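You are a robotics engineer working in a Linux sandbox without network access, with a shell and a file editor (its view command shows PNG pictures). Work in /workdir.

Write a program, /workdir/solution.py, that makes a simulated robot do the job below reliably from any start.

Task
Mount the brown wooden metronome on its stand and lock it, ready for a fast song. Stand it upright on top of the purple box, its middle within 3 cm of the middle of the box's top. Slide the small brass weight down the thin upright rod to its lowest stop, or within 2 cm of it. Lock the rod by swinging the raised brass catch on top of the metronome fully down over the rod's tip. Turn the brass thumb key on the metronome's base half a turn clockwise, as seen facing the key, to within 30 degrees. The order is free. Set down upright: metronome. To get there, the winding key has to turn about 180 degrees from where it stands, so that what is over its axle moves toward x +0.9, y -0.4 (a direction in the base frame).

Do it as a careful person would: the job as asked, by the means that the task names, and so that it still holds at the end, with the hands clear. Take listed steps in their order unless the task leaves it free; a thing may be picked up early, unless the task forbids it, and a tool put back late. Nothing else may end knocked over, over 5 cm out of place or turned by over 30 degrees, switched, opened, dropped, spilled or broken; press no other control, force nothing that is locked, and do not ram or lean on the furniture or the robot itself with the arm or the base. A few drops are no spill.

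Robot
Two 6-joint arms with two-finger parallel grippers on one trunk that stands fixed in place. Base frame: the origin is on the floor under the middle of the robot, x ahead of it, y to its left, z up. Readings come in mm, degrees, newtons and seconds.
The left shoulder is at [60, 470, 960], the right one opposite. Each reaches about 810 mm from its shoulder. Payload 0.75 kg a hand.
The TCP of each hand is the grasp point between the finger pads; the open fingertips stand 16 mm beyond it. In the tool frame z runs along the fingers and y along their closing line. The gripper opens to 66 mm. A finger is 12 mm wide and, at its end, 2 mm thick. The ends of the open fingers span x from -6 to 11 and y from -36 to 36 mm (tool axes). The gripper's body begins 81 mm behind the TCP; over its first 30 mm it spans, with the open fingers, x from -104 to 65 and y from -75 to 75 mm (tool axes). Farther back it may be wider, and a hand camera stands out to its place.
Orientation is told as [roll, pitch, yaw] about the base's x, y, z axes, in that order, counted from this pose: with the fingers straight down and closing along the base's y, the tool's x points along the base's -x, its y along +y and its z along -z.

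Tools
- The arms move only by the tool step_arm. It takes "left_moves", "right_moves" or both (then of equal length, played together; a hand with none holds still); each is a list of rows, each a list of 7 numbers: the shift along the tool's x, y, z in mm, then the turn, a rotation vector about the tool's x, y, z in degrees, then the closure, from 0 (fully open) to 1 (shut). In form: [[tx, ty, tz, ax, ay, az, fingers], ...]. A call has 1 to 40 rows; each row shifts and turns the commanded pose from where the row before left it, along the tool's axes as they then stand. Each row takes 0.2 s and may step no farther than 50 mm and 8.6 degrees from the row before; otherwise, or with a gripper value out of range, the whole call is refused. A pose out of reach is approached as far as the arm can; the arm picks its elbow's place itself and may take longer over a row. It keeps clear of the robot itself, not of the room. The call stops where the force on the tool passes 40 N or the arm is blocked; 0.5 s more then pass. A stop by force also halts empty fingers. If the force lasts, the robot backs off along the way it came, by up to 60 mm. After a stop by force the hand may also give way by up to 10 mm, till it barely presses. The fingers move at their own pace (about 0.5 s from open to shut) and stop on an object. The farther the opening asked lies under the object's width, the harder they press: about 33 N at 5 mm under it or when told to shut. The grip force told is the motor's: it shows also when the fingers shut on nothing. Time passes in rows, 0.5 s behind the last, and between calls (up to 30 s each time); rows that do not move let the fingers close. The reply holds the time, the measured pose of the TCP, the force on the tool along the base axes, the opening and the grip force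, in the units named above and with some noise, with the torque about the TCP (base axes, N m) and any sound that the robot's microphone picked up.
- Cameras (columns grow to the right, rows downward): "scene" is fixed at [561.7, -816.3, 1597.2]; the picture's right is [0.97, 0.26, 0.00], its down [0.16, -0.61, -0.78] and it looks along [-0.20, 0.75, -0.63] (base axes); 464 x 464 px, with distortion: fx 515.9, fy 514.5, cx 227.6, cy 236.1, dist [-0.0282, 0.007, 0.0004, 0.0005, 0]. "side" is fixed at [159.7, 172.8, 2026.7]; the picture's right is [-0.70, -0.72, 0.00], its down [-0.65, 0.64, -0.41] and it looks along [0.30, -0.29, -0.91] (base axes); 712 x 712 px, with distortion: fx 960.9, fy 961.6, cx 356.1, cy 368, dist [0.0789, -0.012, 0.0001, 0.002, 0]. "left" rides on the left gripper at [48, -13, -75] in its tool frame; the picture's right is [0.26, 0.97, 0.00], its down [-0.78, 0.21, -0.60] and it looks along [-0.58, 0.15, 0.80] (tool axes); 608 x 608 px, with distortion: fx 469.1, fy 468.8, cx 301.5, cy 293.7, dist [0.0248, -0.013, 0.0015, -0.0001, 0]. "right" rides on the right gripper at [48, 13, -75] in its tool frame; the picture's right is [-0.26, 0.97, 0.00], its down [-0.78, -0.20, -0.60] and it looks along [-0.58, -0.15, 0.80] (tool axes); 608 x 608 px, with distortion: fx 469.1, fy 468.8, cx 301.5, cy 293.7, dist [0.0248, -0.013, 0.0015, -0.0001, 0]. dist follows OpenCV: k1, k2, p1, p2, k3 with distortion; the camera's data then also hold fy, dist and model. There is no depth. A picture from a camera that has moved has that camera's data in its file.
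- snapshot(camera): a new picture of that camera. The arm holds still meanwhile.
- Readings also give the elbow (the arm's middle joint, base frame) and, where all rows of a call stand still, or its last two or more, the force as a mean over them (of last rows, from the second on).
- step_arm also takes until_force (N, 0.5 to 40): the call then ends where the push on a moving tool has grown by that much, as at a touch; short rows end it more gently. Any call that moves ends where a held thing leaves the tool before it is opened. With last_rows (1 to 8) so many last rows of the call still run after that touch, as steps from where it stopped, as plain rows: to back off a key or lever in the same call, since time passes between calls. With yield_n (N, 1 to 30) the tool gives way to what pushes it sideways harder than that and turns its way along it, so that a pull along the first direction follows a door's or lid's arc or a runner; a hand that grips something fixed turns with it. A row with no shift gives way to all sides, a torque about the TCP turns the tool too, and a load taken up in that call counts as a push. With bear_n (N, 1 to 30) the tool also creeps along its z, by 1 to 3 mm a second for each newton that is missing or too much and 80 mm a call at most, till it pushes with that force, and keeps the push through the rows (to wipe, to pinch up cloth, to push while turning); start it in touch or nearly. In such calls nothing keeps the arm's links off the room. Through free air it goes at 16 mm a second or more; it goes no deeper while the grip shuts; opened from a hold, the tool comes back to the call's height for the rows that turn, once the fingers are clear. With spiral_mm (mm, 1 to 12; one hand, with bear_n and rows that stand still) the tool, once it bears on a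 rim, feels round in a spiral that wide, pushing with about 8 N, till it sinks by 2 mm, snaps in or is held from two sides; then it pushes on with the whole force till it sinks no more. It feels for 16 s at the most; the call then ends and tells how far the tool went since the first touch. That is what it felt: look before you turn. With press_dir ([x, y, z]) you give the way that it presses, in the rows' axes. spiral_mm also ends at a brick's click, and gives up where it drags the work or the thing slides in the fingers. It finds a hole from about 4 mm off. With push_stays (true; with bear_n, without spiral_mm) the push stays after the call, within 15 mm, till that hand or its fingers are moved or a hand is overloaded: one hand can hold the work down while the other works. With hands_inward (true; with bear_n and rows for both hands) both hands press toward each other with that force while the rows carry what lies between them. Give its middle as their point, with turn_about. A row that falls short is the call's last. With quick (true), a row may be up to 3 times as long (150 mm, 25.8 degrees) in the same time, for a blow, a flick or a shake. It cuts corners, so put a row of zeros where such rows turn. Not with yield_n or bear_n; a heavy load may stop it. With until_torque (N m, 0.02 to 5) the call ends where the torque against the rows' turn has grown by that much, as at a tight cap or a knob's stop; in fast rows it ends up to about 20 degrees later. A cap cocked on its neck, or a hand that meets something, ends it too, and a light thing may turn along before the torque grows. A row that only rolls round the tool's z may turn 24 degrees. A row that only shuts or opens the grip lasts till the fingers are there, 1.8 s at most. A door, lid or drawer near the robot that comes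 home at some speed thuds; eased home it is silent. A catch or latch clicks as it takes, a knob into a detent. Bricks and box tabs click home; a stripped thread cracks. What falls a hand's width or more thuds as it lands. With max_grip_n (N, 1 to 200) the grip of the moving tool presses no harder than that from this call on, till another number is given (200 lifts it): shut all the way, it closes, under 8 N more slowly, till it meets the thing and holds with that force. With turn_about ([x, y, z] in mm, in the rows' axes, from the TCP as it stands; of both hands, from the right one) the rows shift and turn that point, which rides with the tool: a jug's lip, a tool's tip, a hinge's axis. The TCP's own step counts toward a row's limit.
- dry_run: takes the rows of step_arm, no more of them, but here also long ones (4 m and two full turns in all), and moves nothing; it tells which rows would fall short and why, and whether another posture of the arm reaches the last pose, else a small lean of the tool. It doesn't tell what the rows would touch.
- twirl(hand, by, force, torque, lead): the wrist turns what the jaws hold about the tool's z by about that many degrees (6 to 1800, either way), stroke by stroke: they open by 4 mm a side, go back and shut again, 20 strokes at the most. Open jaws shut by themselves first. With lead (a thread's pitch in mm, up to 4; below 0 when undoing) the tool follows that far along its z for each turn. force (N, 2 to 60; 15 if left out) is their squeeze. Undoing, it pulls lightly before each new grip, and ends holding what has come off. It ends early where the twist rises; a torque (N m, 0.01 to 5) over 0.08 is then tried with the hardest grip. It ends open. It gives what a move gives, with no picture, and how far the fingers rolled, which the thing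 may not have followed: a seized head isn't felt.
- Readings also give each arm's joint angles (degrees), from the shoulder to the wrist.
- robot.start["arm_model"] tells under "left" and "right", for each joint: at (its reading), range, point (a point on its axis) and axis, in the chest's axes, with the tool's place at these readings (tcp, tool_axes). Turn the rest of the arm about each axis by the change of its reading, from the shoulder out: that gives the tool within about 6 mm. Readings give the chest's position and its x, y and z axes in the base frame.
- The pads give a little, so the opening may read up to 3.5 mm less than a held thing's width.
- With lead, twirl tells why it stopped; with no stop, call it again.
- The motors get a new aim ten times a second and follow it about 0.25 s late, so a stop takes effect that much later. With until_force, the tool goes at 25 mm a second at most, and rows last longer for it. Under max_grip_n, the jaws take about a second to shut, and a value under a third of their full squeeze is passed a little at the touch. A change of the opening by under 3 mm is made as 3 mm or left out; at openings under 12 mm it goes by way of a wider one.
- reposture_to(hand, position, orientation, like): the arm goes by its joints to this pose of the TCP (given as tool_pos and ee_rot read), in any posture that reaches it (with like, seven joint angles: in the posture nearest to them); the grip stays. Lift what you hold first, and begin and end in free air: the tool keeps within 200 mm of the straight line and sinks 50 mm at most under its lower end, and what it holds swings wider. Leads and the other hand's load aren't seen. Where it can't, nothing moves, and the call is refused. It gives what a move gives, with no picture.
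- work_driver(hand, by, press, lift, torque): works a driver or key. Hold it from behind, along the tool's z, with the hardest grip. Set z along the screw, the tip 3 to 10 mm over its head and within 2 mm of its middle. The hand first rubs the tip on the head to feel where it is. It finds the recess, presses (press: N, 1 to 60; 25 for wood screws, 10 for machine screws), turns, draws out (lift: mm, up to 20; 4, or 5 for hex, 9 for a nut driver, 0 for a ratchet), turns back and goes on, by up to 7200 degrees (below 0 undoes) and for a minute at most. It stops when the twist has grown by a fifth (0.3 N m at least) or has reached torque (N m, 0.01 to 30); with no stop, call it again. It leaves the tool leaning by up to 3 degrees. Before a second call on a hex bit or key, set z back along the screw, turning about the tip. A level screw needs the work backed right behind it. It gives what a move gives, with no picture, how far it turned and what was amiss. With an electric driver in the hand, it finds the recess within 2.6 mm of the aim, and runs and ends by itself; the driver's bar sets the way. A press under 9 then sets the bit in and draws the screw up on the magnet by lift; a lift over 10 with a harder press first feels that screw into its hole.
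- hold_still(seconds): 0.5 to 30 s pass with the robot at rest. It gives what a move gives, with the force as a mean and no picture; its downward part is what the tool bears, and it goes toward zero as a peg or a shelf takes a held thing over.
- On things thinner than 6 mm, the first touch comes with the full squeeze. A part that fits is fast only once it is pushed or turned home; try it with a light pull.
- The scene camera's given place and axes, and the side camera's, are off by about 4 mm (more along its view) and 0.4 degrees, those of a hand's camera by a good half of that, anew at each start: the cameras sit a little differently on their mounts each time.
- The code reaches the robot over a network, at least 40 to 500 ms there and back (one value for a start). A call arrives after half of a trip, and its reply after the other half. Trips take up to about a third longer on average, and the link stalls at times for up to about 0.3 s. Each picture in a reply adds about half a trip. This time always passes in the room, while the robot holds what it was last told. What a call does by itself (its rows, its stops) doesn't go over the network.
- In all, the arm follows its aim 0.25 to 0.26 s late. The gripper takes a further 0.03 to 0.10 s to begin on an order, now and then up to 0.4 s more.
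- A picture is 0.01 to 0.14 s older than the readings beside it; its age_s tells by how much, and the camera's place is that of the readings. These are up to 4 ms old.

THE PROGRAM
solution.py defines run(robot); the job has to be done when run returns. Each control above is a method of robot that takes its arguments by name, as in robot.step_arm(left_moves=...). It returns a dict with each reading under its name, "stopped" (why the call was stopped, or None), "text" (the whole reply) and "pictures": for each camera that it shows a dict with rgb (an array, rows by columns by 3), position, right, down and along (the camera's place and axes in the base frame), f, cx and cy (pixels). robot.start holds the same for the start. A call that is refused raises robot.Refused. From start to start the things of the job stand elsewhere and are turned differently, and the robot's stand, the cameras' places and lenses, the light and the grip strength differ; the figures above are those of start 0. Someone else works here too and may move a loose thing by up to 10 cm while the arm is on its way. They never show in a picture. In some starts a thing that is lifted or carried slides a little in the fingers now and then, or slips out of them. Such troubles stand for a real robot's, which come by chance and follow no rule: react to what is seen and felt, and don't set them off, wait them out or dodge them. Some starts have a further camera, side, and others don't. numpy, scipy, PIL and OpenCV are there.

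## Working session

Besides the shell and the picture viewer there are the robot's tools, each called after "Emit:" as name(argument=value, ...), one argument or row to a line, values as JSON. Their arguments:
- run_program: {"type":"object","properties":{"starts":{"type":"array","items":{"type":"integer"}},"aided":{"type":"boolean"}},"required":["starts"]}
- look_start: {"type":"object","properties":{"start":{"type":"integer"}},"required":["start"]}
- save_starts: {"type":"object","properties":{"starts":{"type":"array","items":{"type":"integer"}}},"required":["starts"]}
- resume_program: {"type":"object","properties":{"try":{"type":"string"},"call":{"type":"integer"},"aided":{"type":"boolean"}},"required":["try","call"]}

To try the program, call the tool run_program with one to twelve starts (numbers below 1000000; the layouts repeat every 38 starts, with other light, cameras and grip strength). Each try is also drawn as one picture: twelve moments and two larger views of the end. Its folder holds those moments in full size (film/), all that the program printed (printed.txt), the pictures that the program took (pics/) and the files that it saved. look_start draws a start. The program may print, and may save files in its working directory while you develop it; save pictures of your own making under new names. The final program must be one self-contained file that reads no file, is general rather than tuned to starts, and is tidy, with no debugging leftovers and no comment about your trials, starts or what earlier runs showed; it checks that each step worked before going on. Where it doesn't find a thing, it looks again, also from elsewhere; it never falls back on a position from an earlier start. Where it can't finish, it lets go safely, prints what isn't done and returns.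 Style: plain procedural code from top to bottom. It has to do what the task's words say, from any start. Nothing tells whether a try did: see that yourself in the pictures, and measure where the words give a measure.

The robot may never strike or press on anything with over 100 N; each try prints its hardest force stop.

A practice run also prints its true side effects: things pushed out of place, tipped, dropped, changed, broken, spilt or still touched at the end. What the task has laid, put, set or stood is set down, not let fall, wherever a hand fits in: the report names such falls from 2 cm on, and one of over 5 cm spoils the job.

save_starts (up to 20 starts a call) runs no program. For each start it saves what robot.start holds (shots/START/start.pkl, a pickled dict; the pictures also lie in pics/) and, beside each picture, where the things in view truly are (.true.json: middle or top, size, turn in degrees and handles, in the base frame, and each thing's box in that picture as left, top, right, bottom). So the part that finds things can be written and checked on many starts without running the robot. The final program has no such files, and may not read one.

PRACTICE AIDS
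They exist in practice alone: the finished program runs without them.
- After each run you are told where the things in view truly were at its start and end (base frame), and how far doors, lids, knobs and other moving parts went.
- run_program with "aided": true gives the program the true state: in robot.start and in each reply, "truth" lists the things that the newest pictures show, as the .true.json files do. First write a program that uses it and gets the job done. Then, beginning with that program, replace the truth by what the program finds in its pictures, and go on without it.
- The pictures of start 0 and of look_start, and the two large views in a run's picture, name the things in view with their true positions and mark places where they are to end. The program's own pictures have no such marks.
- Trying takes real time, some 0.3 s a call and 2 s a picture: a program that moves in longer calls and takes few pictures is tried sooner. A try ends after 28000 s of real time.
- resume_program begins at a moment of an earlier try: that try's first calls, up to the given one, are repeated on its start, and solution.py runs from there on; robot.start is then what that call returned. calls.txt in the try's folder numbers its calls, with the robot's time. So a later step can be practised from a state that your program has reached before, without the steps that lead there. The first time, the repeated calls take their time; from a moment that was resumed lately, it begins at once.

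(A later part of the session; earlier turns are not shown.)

Emit:
run_program(
  starts=[131,134,135,136,137,138,140,143,144,145,146,148],
  aided=true,
)

```text
start 131: the program ran to its end; ended at 217 s after 98 calls; force stops 0; side effects: none; picture: runs/022_start131/film.png
truly, at the start (base frame, mm): metronome middle [307.0, -113.0, 993.0], turned 14.0 degrees; pedal box middle [440.0, 76.0, 912.0], turned -103.0 degrees; metronome weight middle [314.0, -140.0, 1033.0], slid to 45.0 (shut 0.0, open 90.0); metronome catch middle [311.0, -129.0, 1119.0], turned to 80.0 degrees (shut 0.0, open 80.0); winding key middle [346.0, -168.0, 910.0], turned to -0.0 degrees (shut 0.0, open 360.0); metronome pendulum middle [313.0, -139.0, 1018.0], turned to -0.0 degrees (shut -28.0, open 28.0)
truly, at the end (base frame, mm): metronome middle [443.0, 84.0, 1057.0], turned -18.0 degrees; pedal box middle [440.0, 76.0, 912.0], turned -103.0 degrees; metronome weight middle [434.0, 57.0, 1053.0], slid to -0.0 (shut 0.0, open 90.0); metronome catch middle [434.0, 58.0, 1164.0], turned to -0.0 degrees (shut 0.0, open 80.0); winding key middle [447.0, 17.0, 975.0], turned to 180.0 degrees (shut 0.0, open 360.0); metronome pendulum middle [435.0, 58.0, 1083.0], turned to 0.4 degrees (shut -28.0, open 28.0)
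truly, parts that move: metronome weight slides from 0 (shut) to 90 (open) mm: 45 at the start, -0 to 45 on the way, -0 at the end; metronome catch turns from 0 (shut) to 80 (open) degrees: 80 at the start, -0 to 80 on the way, -0 at the end; winding key turns from 0 (shut) to 360 (open) degrees: -0 at the start, -0 to 180 on the way, 180 at the end; metronome pendulum turns from -28 (shut) to 28 (open) degrees: -0 at the start, -0.4 to 0.4 on the way, 0.4 at the end
The carry step did not work; looking again.
Done.

start 134: the program ran to its end; ended at 164 s after 73 calls; force stops 0; side effects: none; picture: runs/022_start134/film.png
truly, at the start (base frame, mm): metronome middle [474.0, 13.0, 993.0], turned 156.0 degrees; pedal box middle [614.0, 194.0, 912.0], turned -91.0 degrees; metronome weight middle [486.0, 38.0, 1033.0], slid to 45.0 (shut 0.0, open 90.0); metronome catch middle [481.0, 28.0, 1119.0], turned to 80.0 degrees (shut 0.0, open 80.0); winding key middle [477.0, 80.0, 910.0], turned to -0.0 degrees (shut 0.0, open 360.0)
truly, at the end (base frame, mm): metronome middle [614.0, 190.0, 1057.0], turned -160.0 degrees; pedal box middle [614.0, 194.0, 912.0], turned -92.0 degrees; metronome weight middle [604.0, 216.0, 1053.0], slid to -0.0 (shut 0.0, open 90.0); metronome catch middle [604.0, 215.0, 1164.0], turned to -0.0 degrees (shut 0.0, open 80.0); winding key middle [569.0, 240.0, 975.0], turned to 179.1 degrees (shut 0.0, open 360.0); metronome pendulum middle [604.0, 215.0, 1083.0], turned to 0.4 degrees (shut -28.0, open 28.0)
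truly, parts that move: metronome weight slides from 0 (shut) to 90 (open) mm: 45 at the start, -0 to 45 on the way, -0 at the end; metronome catch turns from 0 (shut) to 80 (open) degrees: 80 at the start, -0 to 80 on the way, -0 at the end; winding key turns from 0 (shut) to 360 (open) degrees: -0 at the start, -0.4 to 179.1 on the way, 179.1 at the end; metronome pendulum turns from -28 (shut) to 28 (open) degrees: 0 at the start, -0.2 to 0.4 on the way, 0.4 at the end
Done.

start 135: the program ran to its end; ended at 174 s after 71 calls; force stops 0; side effects: none; picture: runs/022_start135/film.png
truly, at the start (base frame, mm): metronome middle [381.0, -130.0, 993.0], turned -123.0 degrees; pedal box middle [556.0, 92.0, 912.0], turned 114.0 degrees; metronome weight middle [358.0, -115.0, 1033.0], slid to 45.0 (shut 0.0, open 90.0); metronome catch middle [367.0, -121.0, 1119.0], turned to 80.0 degrees (shut 0.0, open 80.0); winding key middle [315.0, -117.0, 910.0], turned to -0.0 degrees (shut 0.0, open 360.0); metronome pendulum middle [358.0, -115.0, 1018.0], turned to 0.0 degrees (shut -28.0, open 28.0)
truly, at the end (base frame, mm): metronome middle [560.0, 96.0, 1057.0], turned -123.0 degrees; pedal box middle [556.0, 92.0, 912.0], turned 114.0 degrees; metronome weight middle [536.0, 111.0, 1053.0], slid to -0.0 (shut 0.0, open 90.0); metronome catch middle [537.0, 111.0, 1164.0], turned to -0.0 degrees (shut 0.0, open 80.0); winding key middle [494.0, 109.0, 975.0], turned to 175.0 degrees (shut 0.0, open 360.0); metronome pendulum middle [537.0, 110.0, 1083.0], turned to 0.4 degrees (shut -28.0, open 28.0)
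truly, parts that move: metronome weight slides from 0 (shut) to 90 (open) mm: 45 at the start, -0 to 45 on the way, -0 at the end; metronome catch turns from 0 (shut) to 80 (open) degrees: 80 at the start, -0 to 80 on the way, -0 at the end; winding key turns from 0 (shut) to 360 (open) degrees: -0 at the start, -1.3 to 175 on the way, 175 at the end; metronome pendulum turns from -28 (shut) to 28 (open) degrees: 0 at the start, -0.4 to 0.4 on the way, 0.4 at the end
Done.

start 136: the program ran to its end; ended at 236 s after 95 calls; force stops 0; side effects: none; picture: runs/022_start136/film.png
truly, at the start (base frame, mm): metronome middle [340.0, -68.0, 993.0], turned 92.0 degrees; pedal box middle [619.0, 123.0, 912.0], turned -157.0 degrees; metronome weight middle [368.0, -67.0, 1033.0], slid to 45.0 (shut 0.0, open 90.0); metronome catch middle [356.0, -67.0, 1119.0], turned to 80.0 degrees (shut 0.0, open 80.0); winding key middle [402.0, -41.0, 910.0], turned to -0.0 degrees (shut 0.0, open 360.0); metronome pendulum middle [367.0, -67.0, 1018.0], turned to 0.0 degrees (shut -28.0, open 28.0)
truly, at the end (base frame, mm): metronome middle [615.0, 111.0, 1057.0], turned -133.0 degrees; pedal box middle [619.0, 123.0, 912.0], turned -157.0 degrees; metronome weight middle [594.0, 130.0, 1053.0], slid to -0.0 (shut 0.0, open 90.0); metronome catch middle [595.0, 130.0, 1164.0], turned to -0.0 degrees (shut 0.0, open 80.0); winding key middle [553.0, 136.0, 975.0], turned to 178.9 degrees (shut 0.0, open 360.0)
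truly, parts that move: metronome weight slides from 0 (shut) to 90 (open) mm: 45 at the start, -0 to 45 on the way, -0 at the end; metronome catch turns from 0 (shut) to 80 (open) degrees: 80 at the start, -0 to 80 on the way, -0 at the end; winding key turns from 0 (shut) to 360 (open) degrees: -0 at the start, -0.1 to 178.9 on the way, 178.9 at the end; metronome pendulum turns from -28 (shut) to 28 (open) degrees: 0 at the start, -0.4 to 0.4 on the way, 0.4 at the end
Done.

start 137: the program ran to its end; ended at 235 s after 94 calls; force stops 0; side effects: none; picture: runs/022_start137/film.png
truly, at the start (base frame, mm): metronome middle [336.0, -21.0, 993.0], turned 81.0 degrees; pedal box middle [556.0, 63.0, 912.0], turned -7.0 degrees; metronome weight middle [364.0, -25.0, 1033.0], slid to 45.0 (shut 0.0, open 90.0); metronome catch middle [352.0, -23.0, 1119.0], turned to 80.0 degrees (shut 0.0, open 80.0); winding key middle [401.0, -6.0, 910.0], turned to -0.0 degrees (shut 0.0, open 360.0)
truly, at the end (base frame, mm): metronome middle [557.0, 62.0, 1057.0], turned -159.0 degrees; pedal box middle [556.0, 63.0, 912.0], turned -7.0 degrees; metronome weight middle [546.0, 88.0, 1053.0], slid to -0.0 (shut 0.0, open 90.0); metronome catch middle [547.0, 88.0, 1164.0], turned to -0.0 degrees (shut 0.0, open 80.0); winding key middle [511.0, 112.0, 975.0], turned to 179.5 degrees (shut 0.0, open 360.0)
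truly, parts that move: metronome weight slides from 0 (shut) to 90 (open) mm: 45 at the start, -0 to 45 on the way, -0 at the end; metronome catch turns from 0 (shut) to 80 (open) degrees: 80 at the start, -0 to 80 on the way, -0 at the end; winding key turns from 0 (shut) to 360 (open) degrees: -0 at the start, -0.1 to 179.5 on the way, 179.5 at the end; metronome pendulum turns from -28 (shut) to 28 (open) degrees: 0 at the start, -0.4 to 0.4 on the way, 0.4 at the end
Done.

start 138: the program ran to its end; ended at 171 s after 75 calls; force stops 0; side effects: none; picture: runs/022_start138/film.png
truly, at the start (base frame, mm): metronome middle [445.0, -59.0, 993.0], turned 109.0 degrees; pedal box middle [507.0, 227.0, 912.0], turned -176.0 degrees; metronome weight middle [471.0, -50.0, 1033.0], slid to 45.0 (shut 0.0, open 90.0); metronome catch middle [460.0, -54.0, 1119.0], turned to 80.0 degrees (shut 0.0, open 80.0); winding key middle [496.0, -15.0, 910.0], turned to -0.0 degrees (shut 0.0, open 360.0)
truly, at the end (base frame, mm): metronome middle [509.0, 218.0, 1057.0], turned -150.0 degrees; pedal box middle [507.0, 227.0, 912.0], turned -176.0 degrees; metronome weight middle [494.0, 243.0, 1053.0], slid to -0.0 (shut 0.0, open 90.0); metronome catch middle [495.0, 242.0, 1164.0], turned to -0.0 degrees (shut 0.0, open 80.0); winding key middle [456.0, 260.0, 975.0], turned to 179.8 degrees (shut 0.0, open 360.0); metronome pendulum middle [495.0, 242.0, 1083.0], turned to 0.4 degrees (shut -28.0, open 28.0)
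truly, parts that move: metronome weight slides from 0 (shut) to 90 (open) mm: 45 at the start, -0 to 45 on the way, -0 at the end; metronome catch turns from 0 (shut) to 80 (open) degrees: 80 at the start, -0 to 80 on the way, -0 at the end; winding key turns from 0 (shut) to 360 (open) degrees: -0 at the start, -0 to 179.8 on the way, 179.8 at the end; metronome pendulum turns from -28 (shut) to 28 (open) degrees: 0 at the start, -0.4 to 0.4 on the way, 0.4 at the end
Done.

start 140: the program ran to its end; ended at 174 s after 71 calls; force stops 0; side effects: none; picture: runs/022_start140/film.png
truly, at the start (base frame, mm): metronome middle [471.0, -83.0, 993.0], turned -9.0 degrees; pedal box middle [482.0, 84.0, 912.0], turned 7.0 degrees; metronome weight middle [467.0, -111.0, 1033.0], slid to 45.0 (shut 0.0, open 90.0); metronome catch middle [468.0, -99.0, 1119.0], turned to 80.0 degrees (shut 0.0, open 80.0); winding key middle [486.0, -149.0, 910.0], turned to -0.0 degrees (shut 0.0, open 360.0); metronome pendulum middle [467.0, -110.0, 1018.0], turned to 0.0 degrees (shut -28.0, open 28.0)
truly, at the end (base frame, mm): metronome middle [484.0, 85.0, 1057.0], turned -9.0 degrees; pedal box middle [482.0, 84.0, 912.0], turned 7.0 degrees; metronome weight middle [480.0, 57.0, 1053.0], slid to -0.0 (shut 0.0, open 90.0); metronome catch middle [480.0, 58.0, 1164.0], turned to -0.0 degrees (shut 0.0, open 80.0); winding key middle [499.0, 19.0, 975.0], turned to 180.0 degrees (shut 0.0, open 360.0)
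truly, parts that move: metronome weight slides from 0 (shut) to 90 (open) mm: 45 at the start, -0 to 45 on the way, -0 at the end; metronome catch turns from 0 (shut) to 80 (open) degrees: 80 at the start, -0 to 80 on the way, -0 at the end; winding key turns from 0 (shut) to 360 (open) degrees: -0 at the start, -0 to 180 on the way, 180 at the end; metronome pendulum turns from -28 (shut) to 28 (open) degrees: 0 at the start, -0.4 to 0.4 on the way, 0.4 at the end
Done.

start 143: the program ran to its end; ended at 242 s after 104 calls; force stops 0; side effects: none; picture: runs/022_start143/film.png
truly, at the start (base frame, mm): metronome middle [515.0, -126.0, 993.0], turned -178.0 degrees; pedal box middle [502.0, 219.0, 912.0], turned 61.0 degrees; metronome weight middle [514.0, -98.0, 1033.0], slid to 45.0 (shut 0.0, open 90.0); metronome catch middle [514.0, -110.0, 1119.0], turned to 80.0 degrees (shut 0.0, open 80.0); winding key middle [488.0, -65.0, 910.0], turned to -0.0 degrees (shut 0.0, open 360.0)
truly, at the end (base frame, mm): metronome middle [509.0, 217.0, 1057.0], turned -149.0 degrees; pedal box middle [502.0, 219.0, 912.0], turned 61.0 degrees; metronome weight middle [494.0, 241.0, 1053.0], slid to -0.0 (shut 0.0, open 90.0); metronome catch middle [495.0, 240.0, 1164.0], turned to -0.0 degrees (shut 0.0, open 80.0); winding key middle [455.0, 257.0, 975.0], turned to 179.4 degrees (shut 0.0, open 360.0); metronome pendulum middle [494.0, 240.0, 1083.0], turned to 0.4 degrees (shut -28.0, open 28.0)
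truly, parts that move: metronome weight slides from 0 (shut) to 90 (open) mm: 45 at the start, -0 to 45 on the way, -0 at the end; metronome catch turns from 0 (shut) to 80 (open) degrees: 80 at the start, -0 to 80 on the way, -0 at the end; winding key turns from 0 (shut) to 360 (open) degrees: -0 at the start, -0 to 179.4 on the way, 179.4 at the end; metronome pendulum turns from -28 (shut) to 28 (open) degrees: 0 at the start, -0.2 to 0.4 on the way, 0.4 at the end
The weight step did not work; looking again.
Done.

start 144: the program ran to its end; ended at 247 s after 112 calls; force stops 0; side effects: none; picture: runs/022_start144/film.png
truly, at the start (base frame, mm): metronome middle [388.0, -33.0, 993.0], turned -67.0 degrees; pedal box middle [548.0, 168.0, 912.0], turned -131.0 degrees; metronome weight middle [362.0, -44.0, 1033.0], slid to 45.0 (shut 0.0, open 90.0); metronome catch middle [373.0, -39.0, 1119.0], turned to 80.0 degrees (shut 0.0, open 80.0); winding key middle [340.0, -80.0, 910.0], turned to -0.0 degrees (shut 0.0, open 360.0); metronome pendulum middle [363.0, -43.0, 1018.0], turned to 0.0 degrees (shut -28.0, open 28.0)
truly, at the end (base frame, mm): metronome middle [551.0, 163.0, 1057.0], turned -80.0 degrees; pedal box middle [549.0, 169.0, 912.0], turned -131.0 degrees; metronome weight middle [523.0, 158.0, 1053.0], slid to -0.0 (shut 0.0, open 90.0); metronome catch middle [524.0, 159.0, 1164.0], turned to -0.0 degrees (shut 0.0, open 80.0); winding key middle [494.0, 128.0, 975.0], turned to 178.7 degrees (shut 0.0, open 360.0); metronome pendulum middle [524.0, 158.0, 1083.0], turned to 0.4 degrees (shut -28.0, open 28.0)
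truly, parts that move: metronome weight slides from 0 (shut) to 90 (open) mm: 45 at the start, -0 to 45 on the way, -0 at the end; metronome catch turns from 0 (shut) to 80 (open) degrees: 80 at the start, -0 to 80 on the way, -0 at the end; winding key turns from 0 (shut) to 360 (open) degrees: -0 at the start, -0.4 to 178.7 on the way, 178.7 at the end; metronome pendulum turns from -28 (shut) to 28 (open) degrees: 0 at the start, -1.3 to 2 on the way, 0.4 at the end
The metronome slipped from the hand.
The carry step did not work; looking again.
Done.

start 145: the program ran to its end; ended at 276 s after 118 calls; force stops 0; side effects: none; picture: runs/022_start145/film.png
truly, at the start (base frame, mm): metronome middle [505.0, -20.0, 993.0], turned 25.0 degrees; pedal box middle [550.0, 382.0, 912.0], turned -178.0 degrees; metronome weight middle [517.0, -45.0, 1033.0], slid to 45.0 (shut 0.0, open 90.0); metronome catch middle [512.0, -35.0, 1119.0], turned to 80.0 degrees (shut 0.0, open 80.0); winding key middle [554.0, -66.0, 910.0], turned to -0.0 degrees (shut 0.0, open 360.0)
truly, at the end (base frame, mm): metronome middle [553.0, 382.0, 1057.0], turned -81.0 degrees; pedal box middle [550.0, 382.0, 912.0], turned -178.0 degrees; metronome weight middle [525.0, 377.0, 1053.0], slid to -0.0 (shut 0.0, open 90.0); metronome catch middle [526.0, 377.0, 1164.0], turned to -0.0 degrees (shut 0.0, open 80.0); winding key middle [495.0, 347.0, 975.0], turned to 179.9 degrees (shut 0.0, open 360.0); metronome pendulum middle [527.0, 377.0, 1083.0], turned to 0.4 degrees (shut -28.0, open 28.0)
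truly, parts that move: metronome weight slides from 0 (shut) to 90 (open) mm: 45 at the start, -0 to 45 on the way, -0 at the end; metronome catch turns from 0 (shut) to 80 (open) degrees: 80 at the start, -0 to 80 on the way, -0 at the end; winding key turns from 0 (shut) to 360 (open) degrees: -0 at the start, -0 to 179.9 on the way, 179.9 at the end; metronome pendulum turns from -28 (shut) to 28 (open) degrees: 0 at the start, -0.4 to 0.4 on the way, 0.4 at the end
Done.

start 146: the program ran to its end; ended at 239 s after 110 calls; force stops 0; side effects: none; picture: runs/022_start146/film.png
truly, at the start (base frame, mm): metronome middle [504.0, -230.0, 993.0], turned 120.0 degrees; pedal box middle [572.0, 20.0, 912.0], turned 106.0 degrees; metronome weight middle [528.0, -216.0, 1033.0], slid to 45.0 (shut 0.0, open 90.0); metronome catch middle [518.0, -222.0, 1119.0], turned to 80.0 degrees (shut 0.0, open 80.0); winding key middle [546.0, -177.0, 910.0], turned to -0.0 degrees (shut 0.0, open 360.0); metronome pendulum middle [527.0, -217.0, 1018.0], turned to 0.0 degrees (shut -28.0, open 28.0)
truly, at the end (base frame, mm): metronome middle [579.0, 13.0, 1057.0], turned -156.0 degrees; pedal box middle [572.0, 20.0, 912.0], turned 106.0 degrees; metronome weight middle [567.0, 39.0, 1053.0], slid to -0.0 (shut 0.0, open 90.0); metronome catch middle [568.0, 38.0, 1164.0], turned to -0.0 degrees (shut 0.0, open 80.0); winding key middle [531.0, 60.0, 975.0], turned to 179.6 degrees (shut 0.0, open 360.0)
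truly, parts that move: metronome weight slides from 0 (shut) to 90 (open) mm: 45 at the start, -0 to 45 on the way, -0 at the end; metronome catch turns from 0 (shut) to 80 (open) degrees: 80 at the start, -0 to 80 on the way, -0 at the end; winding key turns from 0 (shut) to 360 (open) degrees: -0 at the start, -0.1 to 179.6 on the way, 179.6 at the end; metronome pendulum turns from -28 (shut) to 28 (open) degrees: 0 at the start, 0 to 0.4 on the way, 0.4 at the end
The metronome slipped from the hand.
The carry step did not work; looking again.
Done.

start 148: the program ran to its end; ended at 144 s after 67 calls; force stops 0; side effects: none; picture: runs/022_start148/film.png
truly, at the start (base frame, mm): metronome middle [384.0, -115.0, 993.0], turned -116.0 degrees; pedal box middle [431.0, 95.0, 912.0], turned 43.0 degrees; metronome weight middle [359.0, -103.0, 1033.0], slid to 45.0 (shut 0.0, open 90.0); metronome catch middle [369.0, -108.0, 1119.0], turned to 80.0 degrees (shut 0.0, open 80.0); winding key middle [317.0, -110.0, 910.0], turned to -0.0 degrees (shut 0.0, open 360.0); metronome pendulum middle [360.0, -103.0, 1018.0], turned to 0.0 degrees (shut -28.0, open 28.0)
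truly, at the end (base frame, mm): metronome middle [433.0, 96.0, 1057.0], turned -42.0 degrees; pedal box middle [431.0, 95.0, 912.0], turned 43.0 degrees; metronome weight middle [415.0, 75.0, 1053.0], slid to -0.0 (shut 0.0, open 90.0); metronome catch middle [416.0, 76.0, 1164.0], turned to -0.0 degrees (shut 0.0, open 80.0); winding key middle [411.0, 33.0, 975.0], turned to 180.0 degrees (shut 0.0, open 360.0); metronome pendulum middle [416.0, 75.0, 1083.0], turned to 0.4 degrees (shut -28.0, open 28.0)
truly, parts that move: metronome weight slides from 0 (shut) to 90 (open) mm: 45 at the start, -0 to 45 on the way, -0 at the end; metronome catch turns from 0 (shut) to 80 (open) degrees: 80 at the start, -0 to 80 on the way, -0 at the end; winding key turns from 0 (shut) to 360 (open) degrees: -0 at the start, -0.1 to 180 on the way, 180 at the end; metronome pendulum turns from -28 (shut) to 28 (open) degrees: 0 at the start, -0.4 to 0.4 on the way, 0.4 at the end
Done.
```

```bash
cd /workdir && ls && wc -l src/*.py && cat mk.sh && ls runs 2>/dev/null | tail -20
```

```text
__pycache__
crop.py
dev
lay.py
mk.sh
mont.py
pics
runs
shots
solution.py
src
src_right
src_v1
src_v2
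src_v3
start0
tile.py
   92 src/a_geom.py
  243 src/b_motion.py
  452 src/c_vision.py
  196 src/d_plan.py
  373 src/e_steps.py
   30 src/f_run.py
 1386 total
#!/bin/bash
cd /workdir; cat src/[a-f]_*.py "$@" > solution.py; python -m py_compile solution.py; python -m pyflakes solution.py 2>/dev/null; true
018_start153
018_start158
018_start164
018_start165
018_start167
019_start111
020_start109
021_start132
022_start131
022_start134
022_start135
022_start136
022_start137
022_start138
022_start140
022_start143
022_start144
022_start145
022_start146
022_start148
```

```bash
cd /workdir && cat src/a_geom.py src/b_motion.py
```

```text
"""Set the metronome's weight, catch and key, and stand it on the purple box.

Lengths are in mm and angles in degrees; poses are 4x4 matrices. The metronome's frame has its origin
in the middle of its underside, x to the right as one faces the rod, y into the case and z up.
"""
import heapq
import itertools
import math

import cv2
import numpy as np
from numpy.linalg import inv, norm
from scipy.spatial.transform import Rotation

HANDS = ("left", "right")
MIRROR = {"left": -1, "right": 1}
TABLE_Z = 880.0
TABLE_NEAREST = 420.0
BOX_SIZE = (95.0, 150.0, 65.0)
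TOWER_MIDDLE = 12.6
TOWER_TAPER = 0.432
FOOTPRINT = ((-55, -75, 0), (55, -75, 0), (55, 45, 0), (-55, 45, 0))
WEIGHT_LOWEST = 108.0
CATCH_HINGE = (0.0, -9.5, 223.0)
KEY_AXLE = (25.0, 0.0, 30.0)


# ---------------------------------------------------------------- poses

def turn(axis, angle):
    """Pose turned about the axis "x", "y" or "z"."""
    i, j = {"x": (1, 2), "y": (2, 0), "z": (0, 1)}[axis]
    pose = np.eye(4)
    pose[i, i] = pose[j, j] = math.cos(math.radians(angle))
    pose[j, i] = math.sin(math.radians(angle))
    pose[i, j] = -pose[j, i]
    return pose


def shift(x, y, z):
    pose = np.eye(4)
    pose[:3, 3] = x, y, z
    return pose


def stepped(step):
    """Pose from a shift and a rotation vector."""
    pose = shift(*step[:3])
    pose[:3, :3] = cv2.Rodrigues(np.radians(np.asarray(step[3:], float)))[0]
    return pose


def step_between(a, b):
    """The shift and rotation vector that lead from pose a to pose b, in a's axes."""
    d = inv(a) @ b
    return np.r_[d[:3, 3], Rotation.from_matrix(d[:3, :3]).as_rotvec(degrees=True)]


def carried(pose, points):
    return np.asarray(points, float) @ pose[:3, :3].T + pose[:3, 3]


def wrap(angle, period=360):
    return (angle + period / 2) % period - period / 2


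def standing(x, y, z, yaw):
    return shift(x, y, z) @ turn("z", yaw)


def yaw_of(pose):
    return math.degrees(math.atan2(pose[1, 0], pose[0, 0]))


def tilt_of(pose):
    return math.degrees(math.acos(min(1.0, max(-1.0, pose[2, 2]))))


def level_distance(a, b):
    return norm(a[:2, 3] - b[:2, 3])


def is_raised(metronome):
    return metronome[2, 3] > TABLE_Z + BOX_SIZE[2] / 2


def between(a, b, mm, deg):
    """Poses along the straight way from a (left out) to b, at most mm and deg apart."""
    step = step_between(a, b)
    count = max(1, math.ceil(norm(step[:3]) / mm), math.ceil(norm(step[3:]) / deg))
    return [a @ stepped(step * (i + 1) / count) for i in range(count)]



# ---------------------------------------------------------------- the arms' geometry

UPPER_ARM, FOREARM, HAND_LENGTH, ELBOW_BEND = 305.9, 300.0, 200.0, 11.31
JOINT_LIMITS = np.array([(-172, 172), (-100, 68), (12, 172), (-172, 172), (-102, 122), (-173, 173)])
# How far each joint trails its command, in degrees per metre of lever, as it lowers and as it lifts the hand.
EMPTY_SAG = np.array([(0, 0.7, 0.4, 2, 0.7, 0), (0, 3.9, 1.9, 2, 1, 0)])
LOADED_SAG = np.array([(0, 1.8, 0.8, 6, 2.2, 0), (0, 5.9, 2.4, 6, 2.4, 0)])
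SHOULDER_LIFTS = 880.0
FINGERS_DOWN = np.diag([-1.0, 1.0, -1.0, 1.0])
HAND_BALLS = np.array(
    [(2, side * y, z, r) for side in (-1, 1) for y, z, r in ((35, 10, 8), (38, -10, 12), (42, -35, 18), (46, -62, 24))]
    + [(x, y, -100, 25) for x in (-15, 20) for y in (-52, -18, 18, 52)]
    + [(46, 0, -88, 22), (-50, 0, -110, 28), (-80, 0, -105, 28), (0, 0, -140, 42), (0, 0, -195, 42)])


def shoulder(hand):
    return np.array([60.0, -470.0 * MIRROR[hand], 960.0])


def aimed(azimuth, pitch, roll=0.0):
    """Tool turned so that its fingers point along azimuth and pitch down; at roll 0 its camera is below."""
    return turn("z", azimuth) @ turn("y", 90 + pitch) @ turn("z", roll)


def elbow_pose(hand, joints):
    return (shift(*shoulder(hand)) @ turn("z", MIRROR[hand] * joints[0]) @ turn("y", joints[1] + ELBOW_BEND)
            @ shift(0, 0, UPPER_ARM) @ turn("y", joints[2] - ELBOW_BEND))


def tool_pose(hand, joints):
    return (elbow_pose(hand, joints) @ shift(0, 0, FOREARM) @ turn("z", MIRROR[hand] * joints[3])
            @ turn("y", joints[4]) @ turn("z", MIRROR[hand] * joints[5]) @ shift(0, 0, HAND_LENGTH))


def postures(hand, pose):
    """The joint angles that reach a pose, whatever their limits."""
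    wrist = pose[:3, 3] - HAND_LENGTH * pose[:3, 2] - shoulder(hand)
    span = norm(wrist)
    if not 60 < span < UPPER_ARM + FOREARM:
        return []
    heading = math.degrees(math.atan2(wrist[1], wrist[0]))
    lean = math.degrees(math.atan2(math.hypot(wrist[0], wrist[1]), wrist[2]))
    upper = lean - math.degrees(math.acos((UPPER_ARM ** 2 + span ** 2 - FOREARM ** 2) / (2 * UPPER_ARM * span)))
    lower = lean + math.degrees(math.acos((FOREARM ** 2 + span ** 2 - UPPER_ARM ** 2) / (2 * FOREARM * span)))
    m = (turn("z", heading) @ turn("y", lower)).T[:3, :3] @ pose[:3, :3]
    twist, roll = math.degrees(math.atan2(m[1, 2], m[0, 2])), math.degrees(math.atan2(m[2, 1], -m[2, 0]))
    side = MIRROR[hand]
    return [np.array([side * heading, upper - ELBOW_BEND, lower - upper + ELBOW_BEND, side * wrap(twist + flip),
                      tilt_of(m) * (-1 if flip else 1), side * wrap(roll + flip)]) for flip in (0, 180)]


def within_limits(joints, margin=0):
    return bool(np.all(joints > JOINT_LIMITS[:, 0] + margin) and np.all(joints < JOINT_LIMITS[:, 1] - margin))


def joint_path(hand, poses, joints, margin=0):
    """Joint angles along poses, going on smoothly from the given ones; None where the arm can't follow."""
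    path = []
    for pose in poses:
        nearest = min(postures(hand, pose), key=lambda q: abs(q - joints).sum(), default=None)
        if nearest is None or not within_limits(nearest, margin) or abs(nearest - joints).max() > 50:
            return None
        joints = nearest
        path.append(joints)
    return path


def arm_balls(hand, joints):
    """Centres and radii of balls that fill the hand and the forearm."""
    forearm = carried(elbow_pose(hand, joints), np.linspace((0, 0, 0), (0, 0, FOREARM), 7))
    return np.r_[carried(tool_pose(hand, joints), HAND_BALLS[:, :3]), forearm], np.r_[HAND_BALLS[:, 3], np.full(7, 40)]


def clearance(hand, joints, obstacles):
    """The least room between the arm and the table or the obstacles, each a pose and two corners."""
    centres, radii = arm_balls(hand, joints)
    room = (centres[:, 2] - radii).min() - TABLE_Z
    for pose, low, high in obstacles:
        local = carried(inv(pose), centres)
        room = min(room, (norm(np.maximum(0, np.maximum(low - local, local - high)), axis=1) - radii).min())
    return room


def joint_line(hand, a, b):
    """Joint angles from a (left out) to b, in steps that fit one row each."""
    poses = [tool_pose(hand, q) for q in np.linspace(a, b, 9)]
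    steps = 8 * np.array([step_between(p, n) for p, n in zip(poses, poses[1:])])
    count = math.ceil(max(1, norm(steps[:, :3], axis=1).max() / 35, norm(steps[:, 3:], axis=1).max() / 7.5,
                          abs(b - a).max() / 12))
    return list(np.linspace(a, b, count + 1)[1:])


def route(hand, a, b, obstacles):
    """A free way between two postures, drawing the arm in and up as far as needed."""
    def drawn_in(joints, amount):
        return np.r_[joints[0], max(joints[1] - amount, min(joints[1], -65)),
                     min(joints[2] + 0.8 * amount, max(joints[2], 135)), joints[3:]]

    needed = min(45, clearance(hand, a, obstacles) - 2, clearance(hand, b, obstacles) - 2)
    amounts = (0, 12, 25, 45, 70)
    for first, last in sorted(((i, j) for i in amounts for j in amounts), key=sum):
        stops = [a, drawn_in(a, first), drawn_in(b, last), b]
        path = [q for u, v in zip(stops, stops[1:]) if abs(u - v).max() > 0 for q in joint_line(hand, u, v)]
        if all(clearance(hand, q, obstacles) >= needed for q in path):
            return path
    return None


# ---------------------------------------------------------------- moving

def read_pose(hand, reading):
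    pose = shift(*reading[hand + "_tool_pos"])
    pose[:3, :3] = Rotation.from_euler("xyz", reading[hand + "_ee_rot"], degrees=True).as_matrix()
    return pose @ FINGERS_DOWN


def take_pose(arm, pose):
    """Sharpen the joint readings by the steadier reading of the tool's pose."""
    exact = joint_path(arm["hand"], [pose], arm["read"], -8)
    if exact and abs(exact[0] - arm["read"]).max() < 8:
        arm["read"] = exact[0]


def take_reading(arm, reading):
    arm["reading"] = reading
    arm["read"] = np.delete(np.array(reading[arm["hand"] + "_joint angles"], float), 2)
    arm["gap"] = reading[arm["hand"] + "_finger_gap"]
    take_pose(arm, read_pose(arm["hand"], reading))


def joints_of(arm):
    """The true joint angles: the readings plus the offsets that the hand's camera has revealed."""
    return arm["read"] + arm["offsets"]


def pose_of(arm):
    return tool_pose(arm["hand"], joints_of(arm))


def levers(hand, joints):
    """For each joint, the lever in metres that a weight in the hand has."""
    heights = [tool_pose(hand, joints + d)[2, 3] for d in 0.01 * np.eye(6)]
    return (heights - tool_pose(hand, joints)[2, 3]) / math.radians(0.01) / 1000


def shoulder_load(hand, joints):
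    """The moment on the shoulder with the metronome in the hand, as a lever of the arm's own weight."""
    heading = turn("z", MIRROR[hand] * joints[0])[:3, 0]
    wrist, tool = (carried(tool_pose(hand, joints), [(0, 0, -HAND_LENGTH), (0, 0, 0)]) - shoulder(hand)) @ heading
    return wrist + 0.56 * tool


def command(arm, joints):
    """The pose to ask for so that the soft joints come to rest at these angles, given the way they last moved."""
    lever, side = levers(arm["hand"], joints), arm["side"]
    sag, lifting = LOADED_SAG if arm["loaded"] else EMPTY_SAG, (1 + np.sign(lever) * side) / 2
    lead = 0.2 * side + lever * (sag[0] + (sag[1] - sag[0]) * lifting) + arm["trail"][0] + arm["trail"][1] * side
    return tool_pose(arm["hand"], joints - arm["offsets"] + lead)


def send(arm, poses):
    """Command these poses, one a row; tells whether the arm went all the way."""
    rows = []
    for pose in poses:
        for part in between(arm["aim"], pose, 49, 8.5):
            rows.append([float(v) for v in step_between(arm["aim"], part)] + [arm["closure"]])
            arm["aim"] = part
    for first in range(0, len(rows), 40):
        reading = arm["robot"].step_arm(**{arm["hand"] + "_moves": rows[first:first + 40]})
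        take_reading(arm, reading)
        arm["clicks"] += "click" in reading["text"]
        if reading["stopped"]:
            arm.update(aim=read_pose(arm["hand"], reading), side=np.zeros(6), aim_known=False)
            return False
    return True


def pin_aim(arm):
    """In free air, command the present pose outright, so that the rows that follow start from a known pose."""
    hand, reading = arm["hand"], arm["reading"]
    try:
        take_reading(arm, arm["robot"].reposture_to(hand=hand, position=reading[hand + "_tool_pos"],
                                                    orientation=reading[hand + "_ee_rot"], like=reading[hand + "_joint angles"]))
    except arm["robot"].Refused:
        return
    arm.update(aim=read_pose(hand, reading), aim_known=True)


def follow(arm, path, free=True, tries=4):
    """Go along joint angles, leading each joint by its lag, which is learnt on the way where the tool is free."""
    for _ in range(tries):
        poses, last = [], joints_of(arm)
        for joints in path:
            arm["side"] = np.clip(arm["side"] + (joints - last) / 0.06, -1, 1)
            poses.append(command(arm, joints))
            last = joints
        if send(arm, poses + poses[-1:]):
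            miss = np.clip(last - joints_of(arm), -1, 1) * (abs(arm["side"]) > 0.99) * free
            miss[[3, 5]] *= abs(last[4]) > 10
            arm["trail"] += 0.35 * np.array([miss, miss * arm["side"]])
            return True
        if "left the tool" in arm["reading"]["stopped"]:
            break
        path = path[norm(path - joints_of(arm), axis=1).argmin():]
    return False


def glide(arm, stops, mm=12, deg=4, free=True, tries=4):
    """Go in straight lines through the poses in stops."""
    poses = [pose_of(arm)]
    for stop in stops:
        poses += between(poses[-1], stop, mm, deg)
    path = joint_path(arm["hand"], poses[1:], joints_of(arm), -2)
    return path is not None and follow(arm, path, free, tries)


def press(arm, stops, mm):
    """Go through poses at which the hand is meant to touch something."""
    return glide(arm, stops, mm, free=False, tries=1)


def settle(arm, pose, within=1.5, mm=12):
    """Go straight to a pose in free air, and correct until the readings agree."""
    for _ in range(4):
        if not glide(arm, [pose], mm):
            return False
        if level_distance(pose_of(arm), pose) < within > abs(pose_of(arm) - pose)[2, 3]:
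            return True
    return norm((pose_of(arm) - pose)[:3, 3]) < within + 3


def travel(arm, joints, obstacles):
    if not arm["aim_known"]:
        pin_aim(arm)
    path = route(arm["hand"], joints_of(arm), joints, obstacles)
    return path is not None and (not path or follow(arm, path))


def set_gap(arm, gap):
    arm["closure"] = 1 - gap / 66
    return send(arm, [arm["aim"]] * 2) or send(arm, [arm["aim"]] * 2)
```

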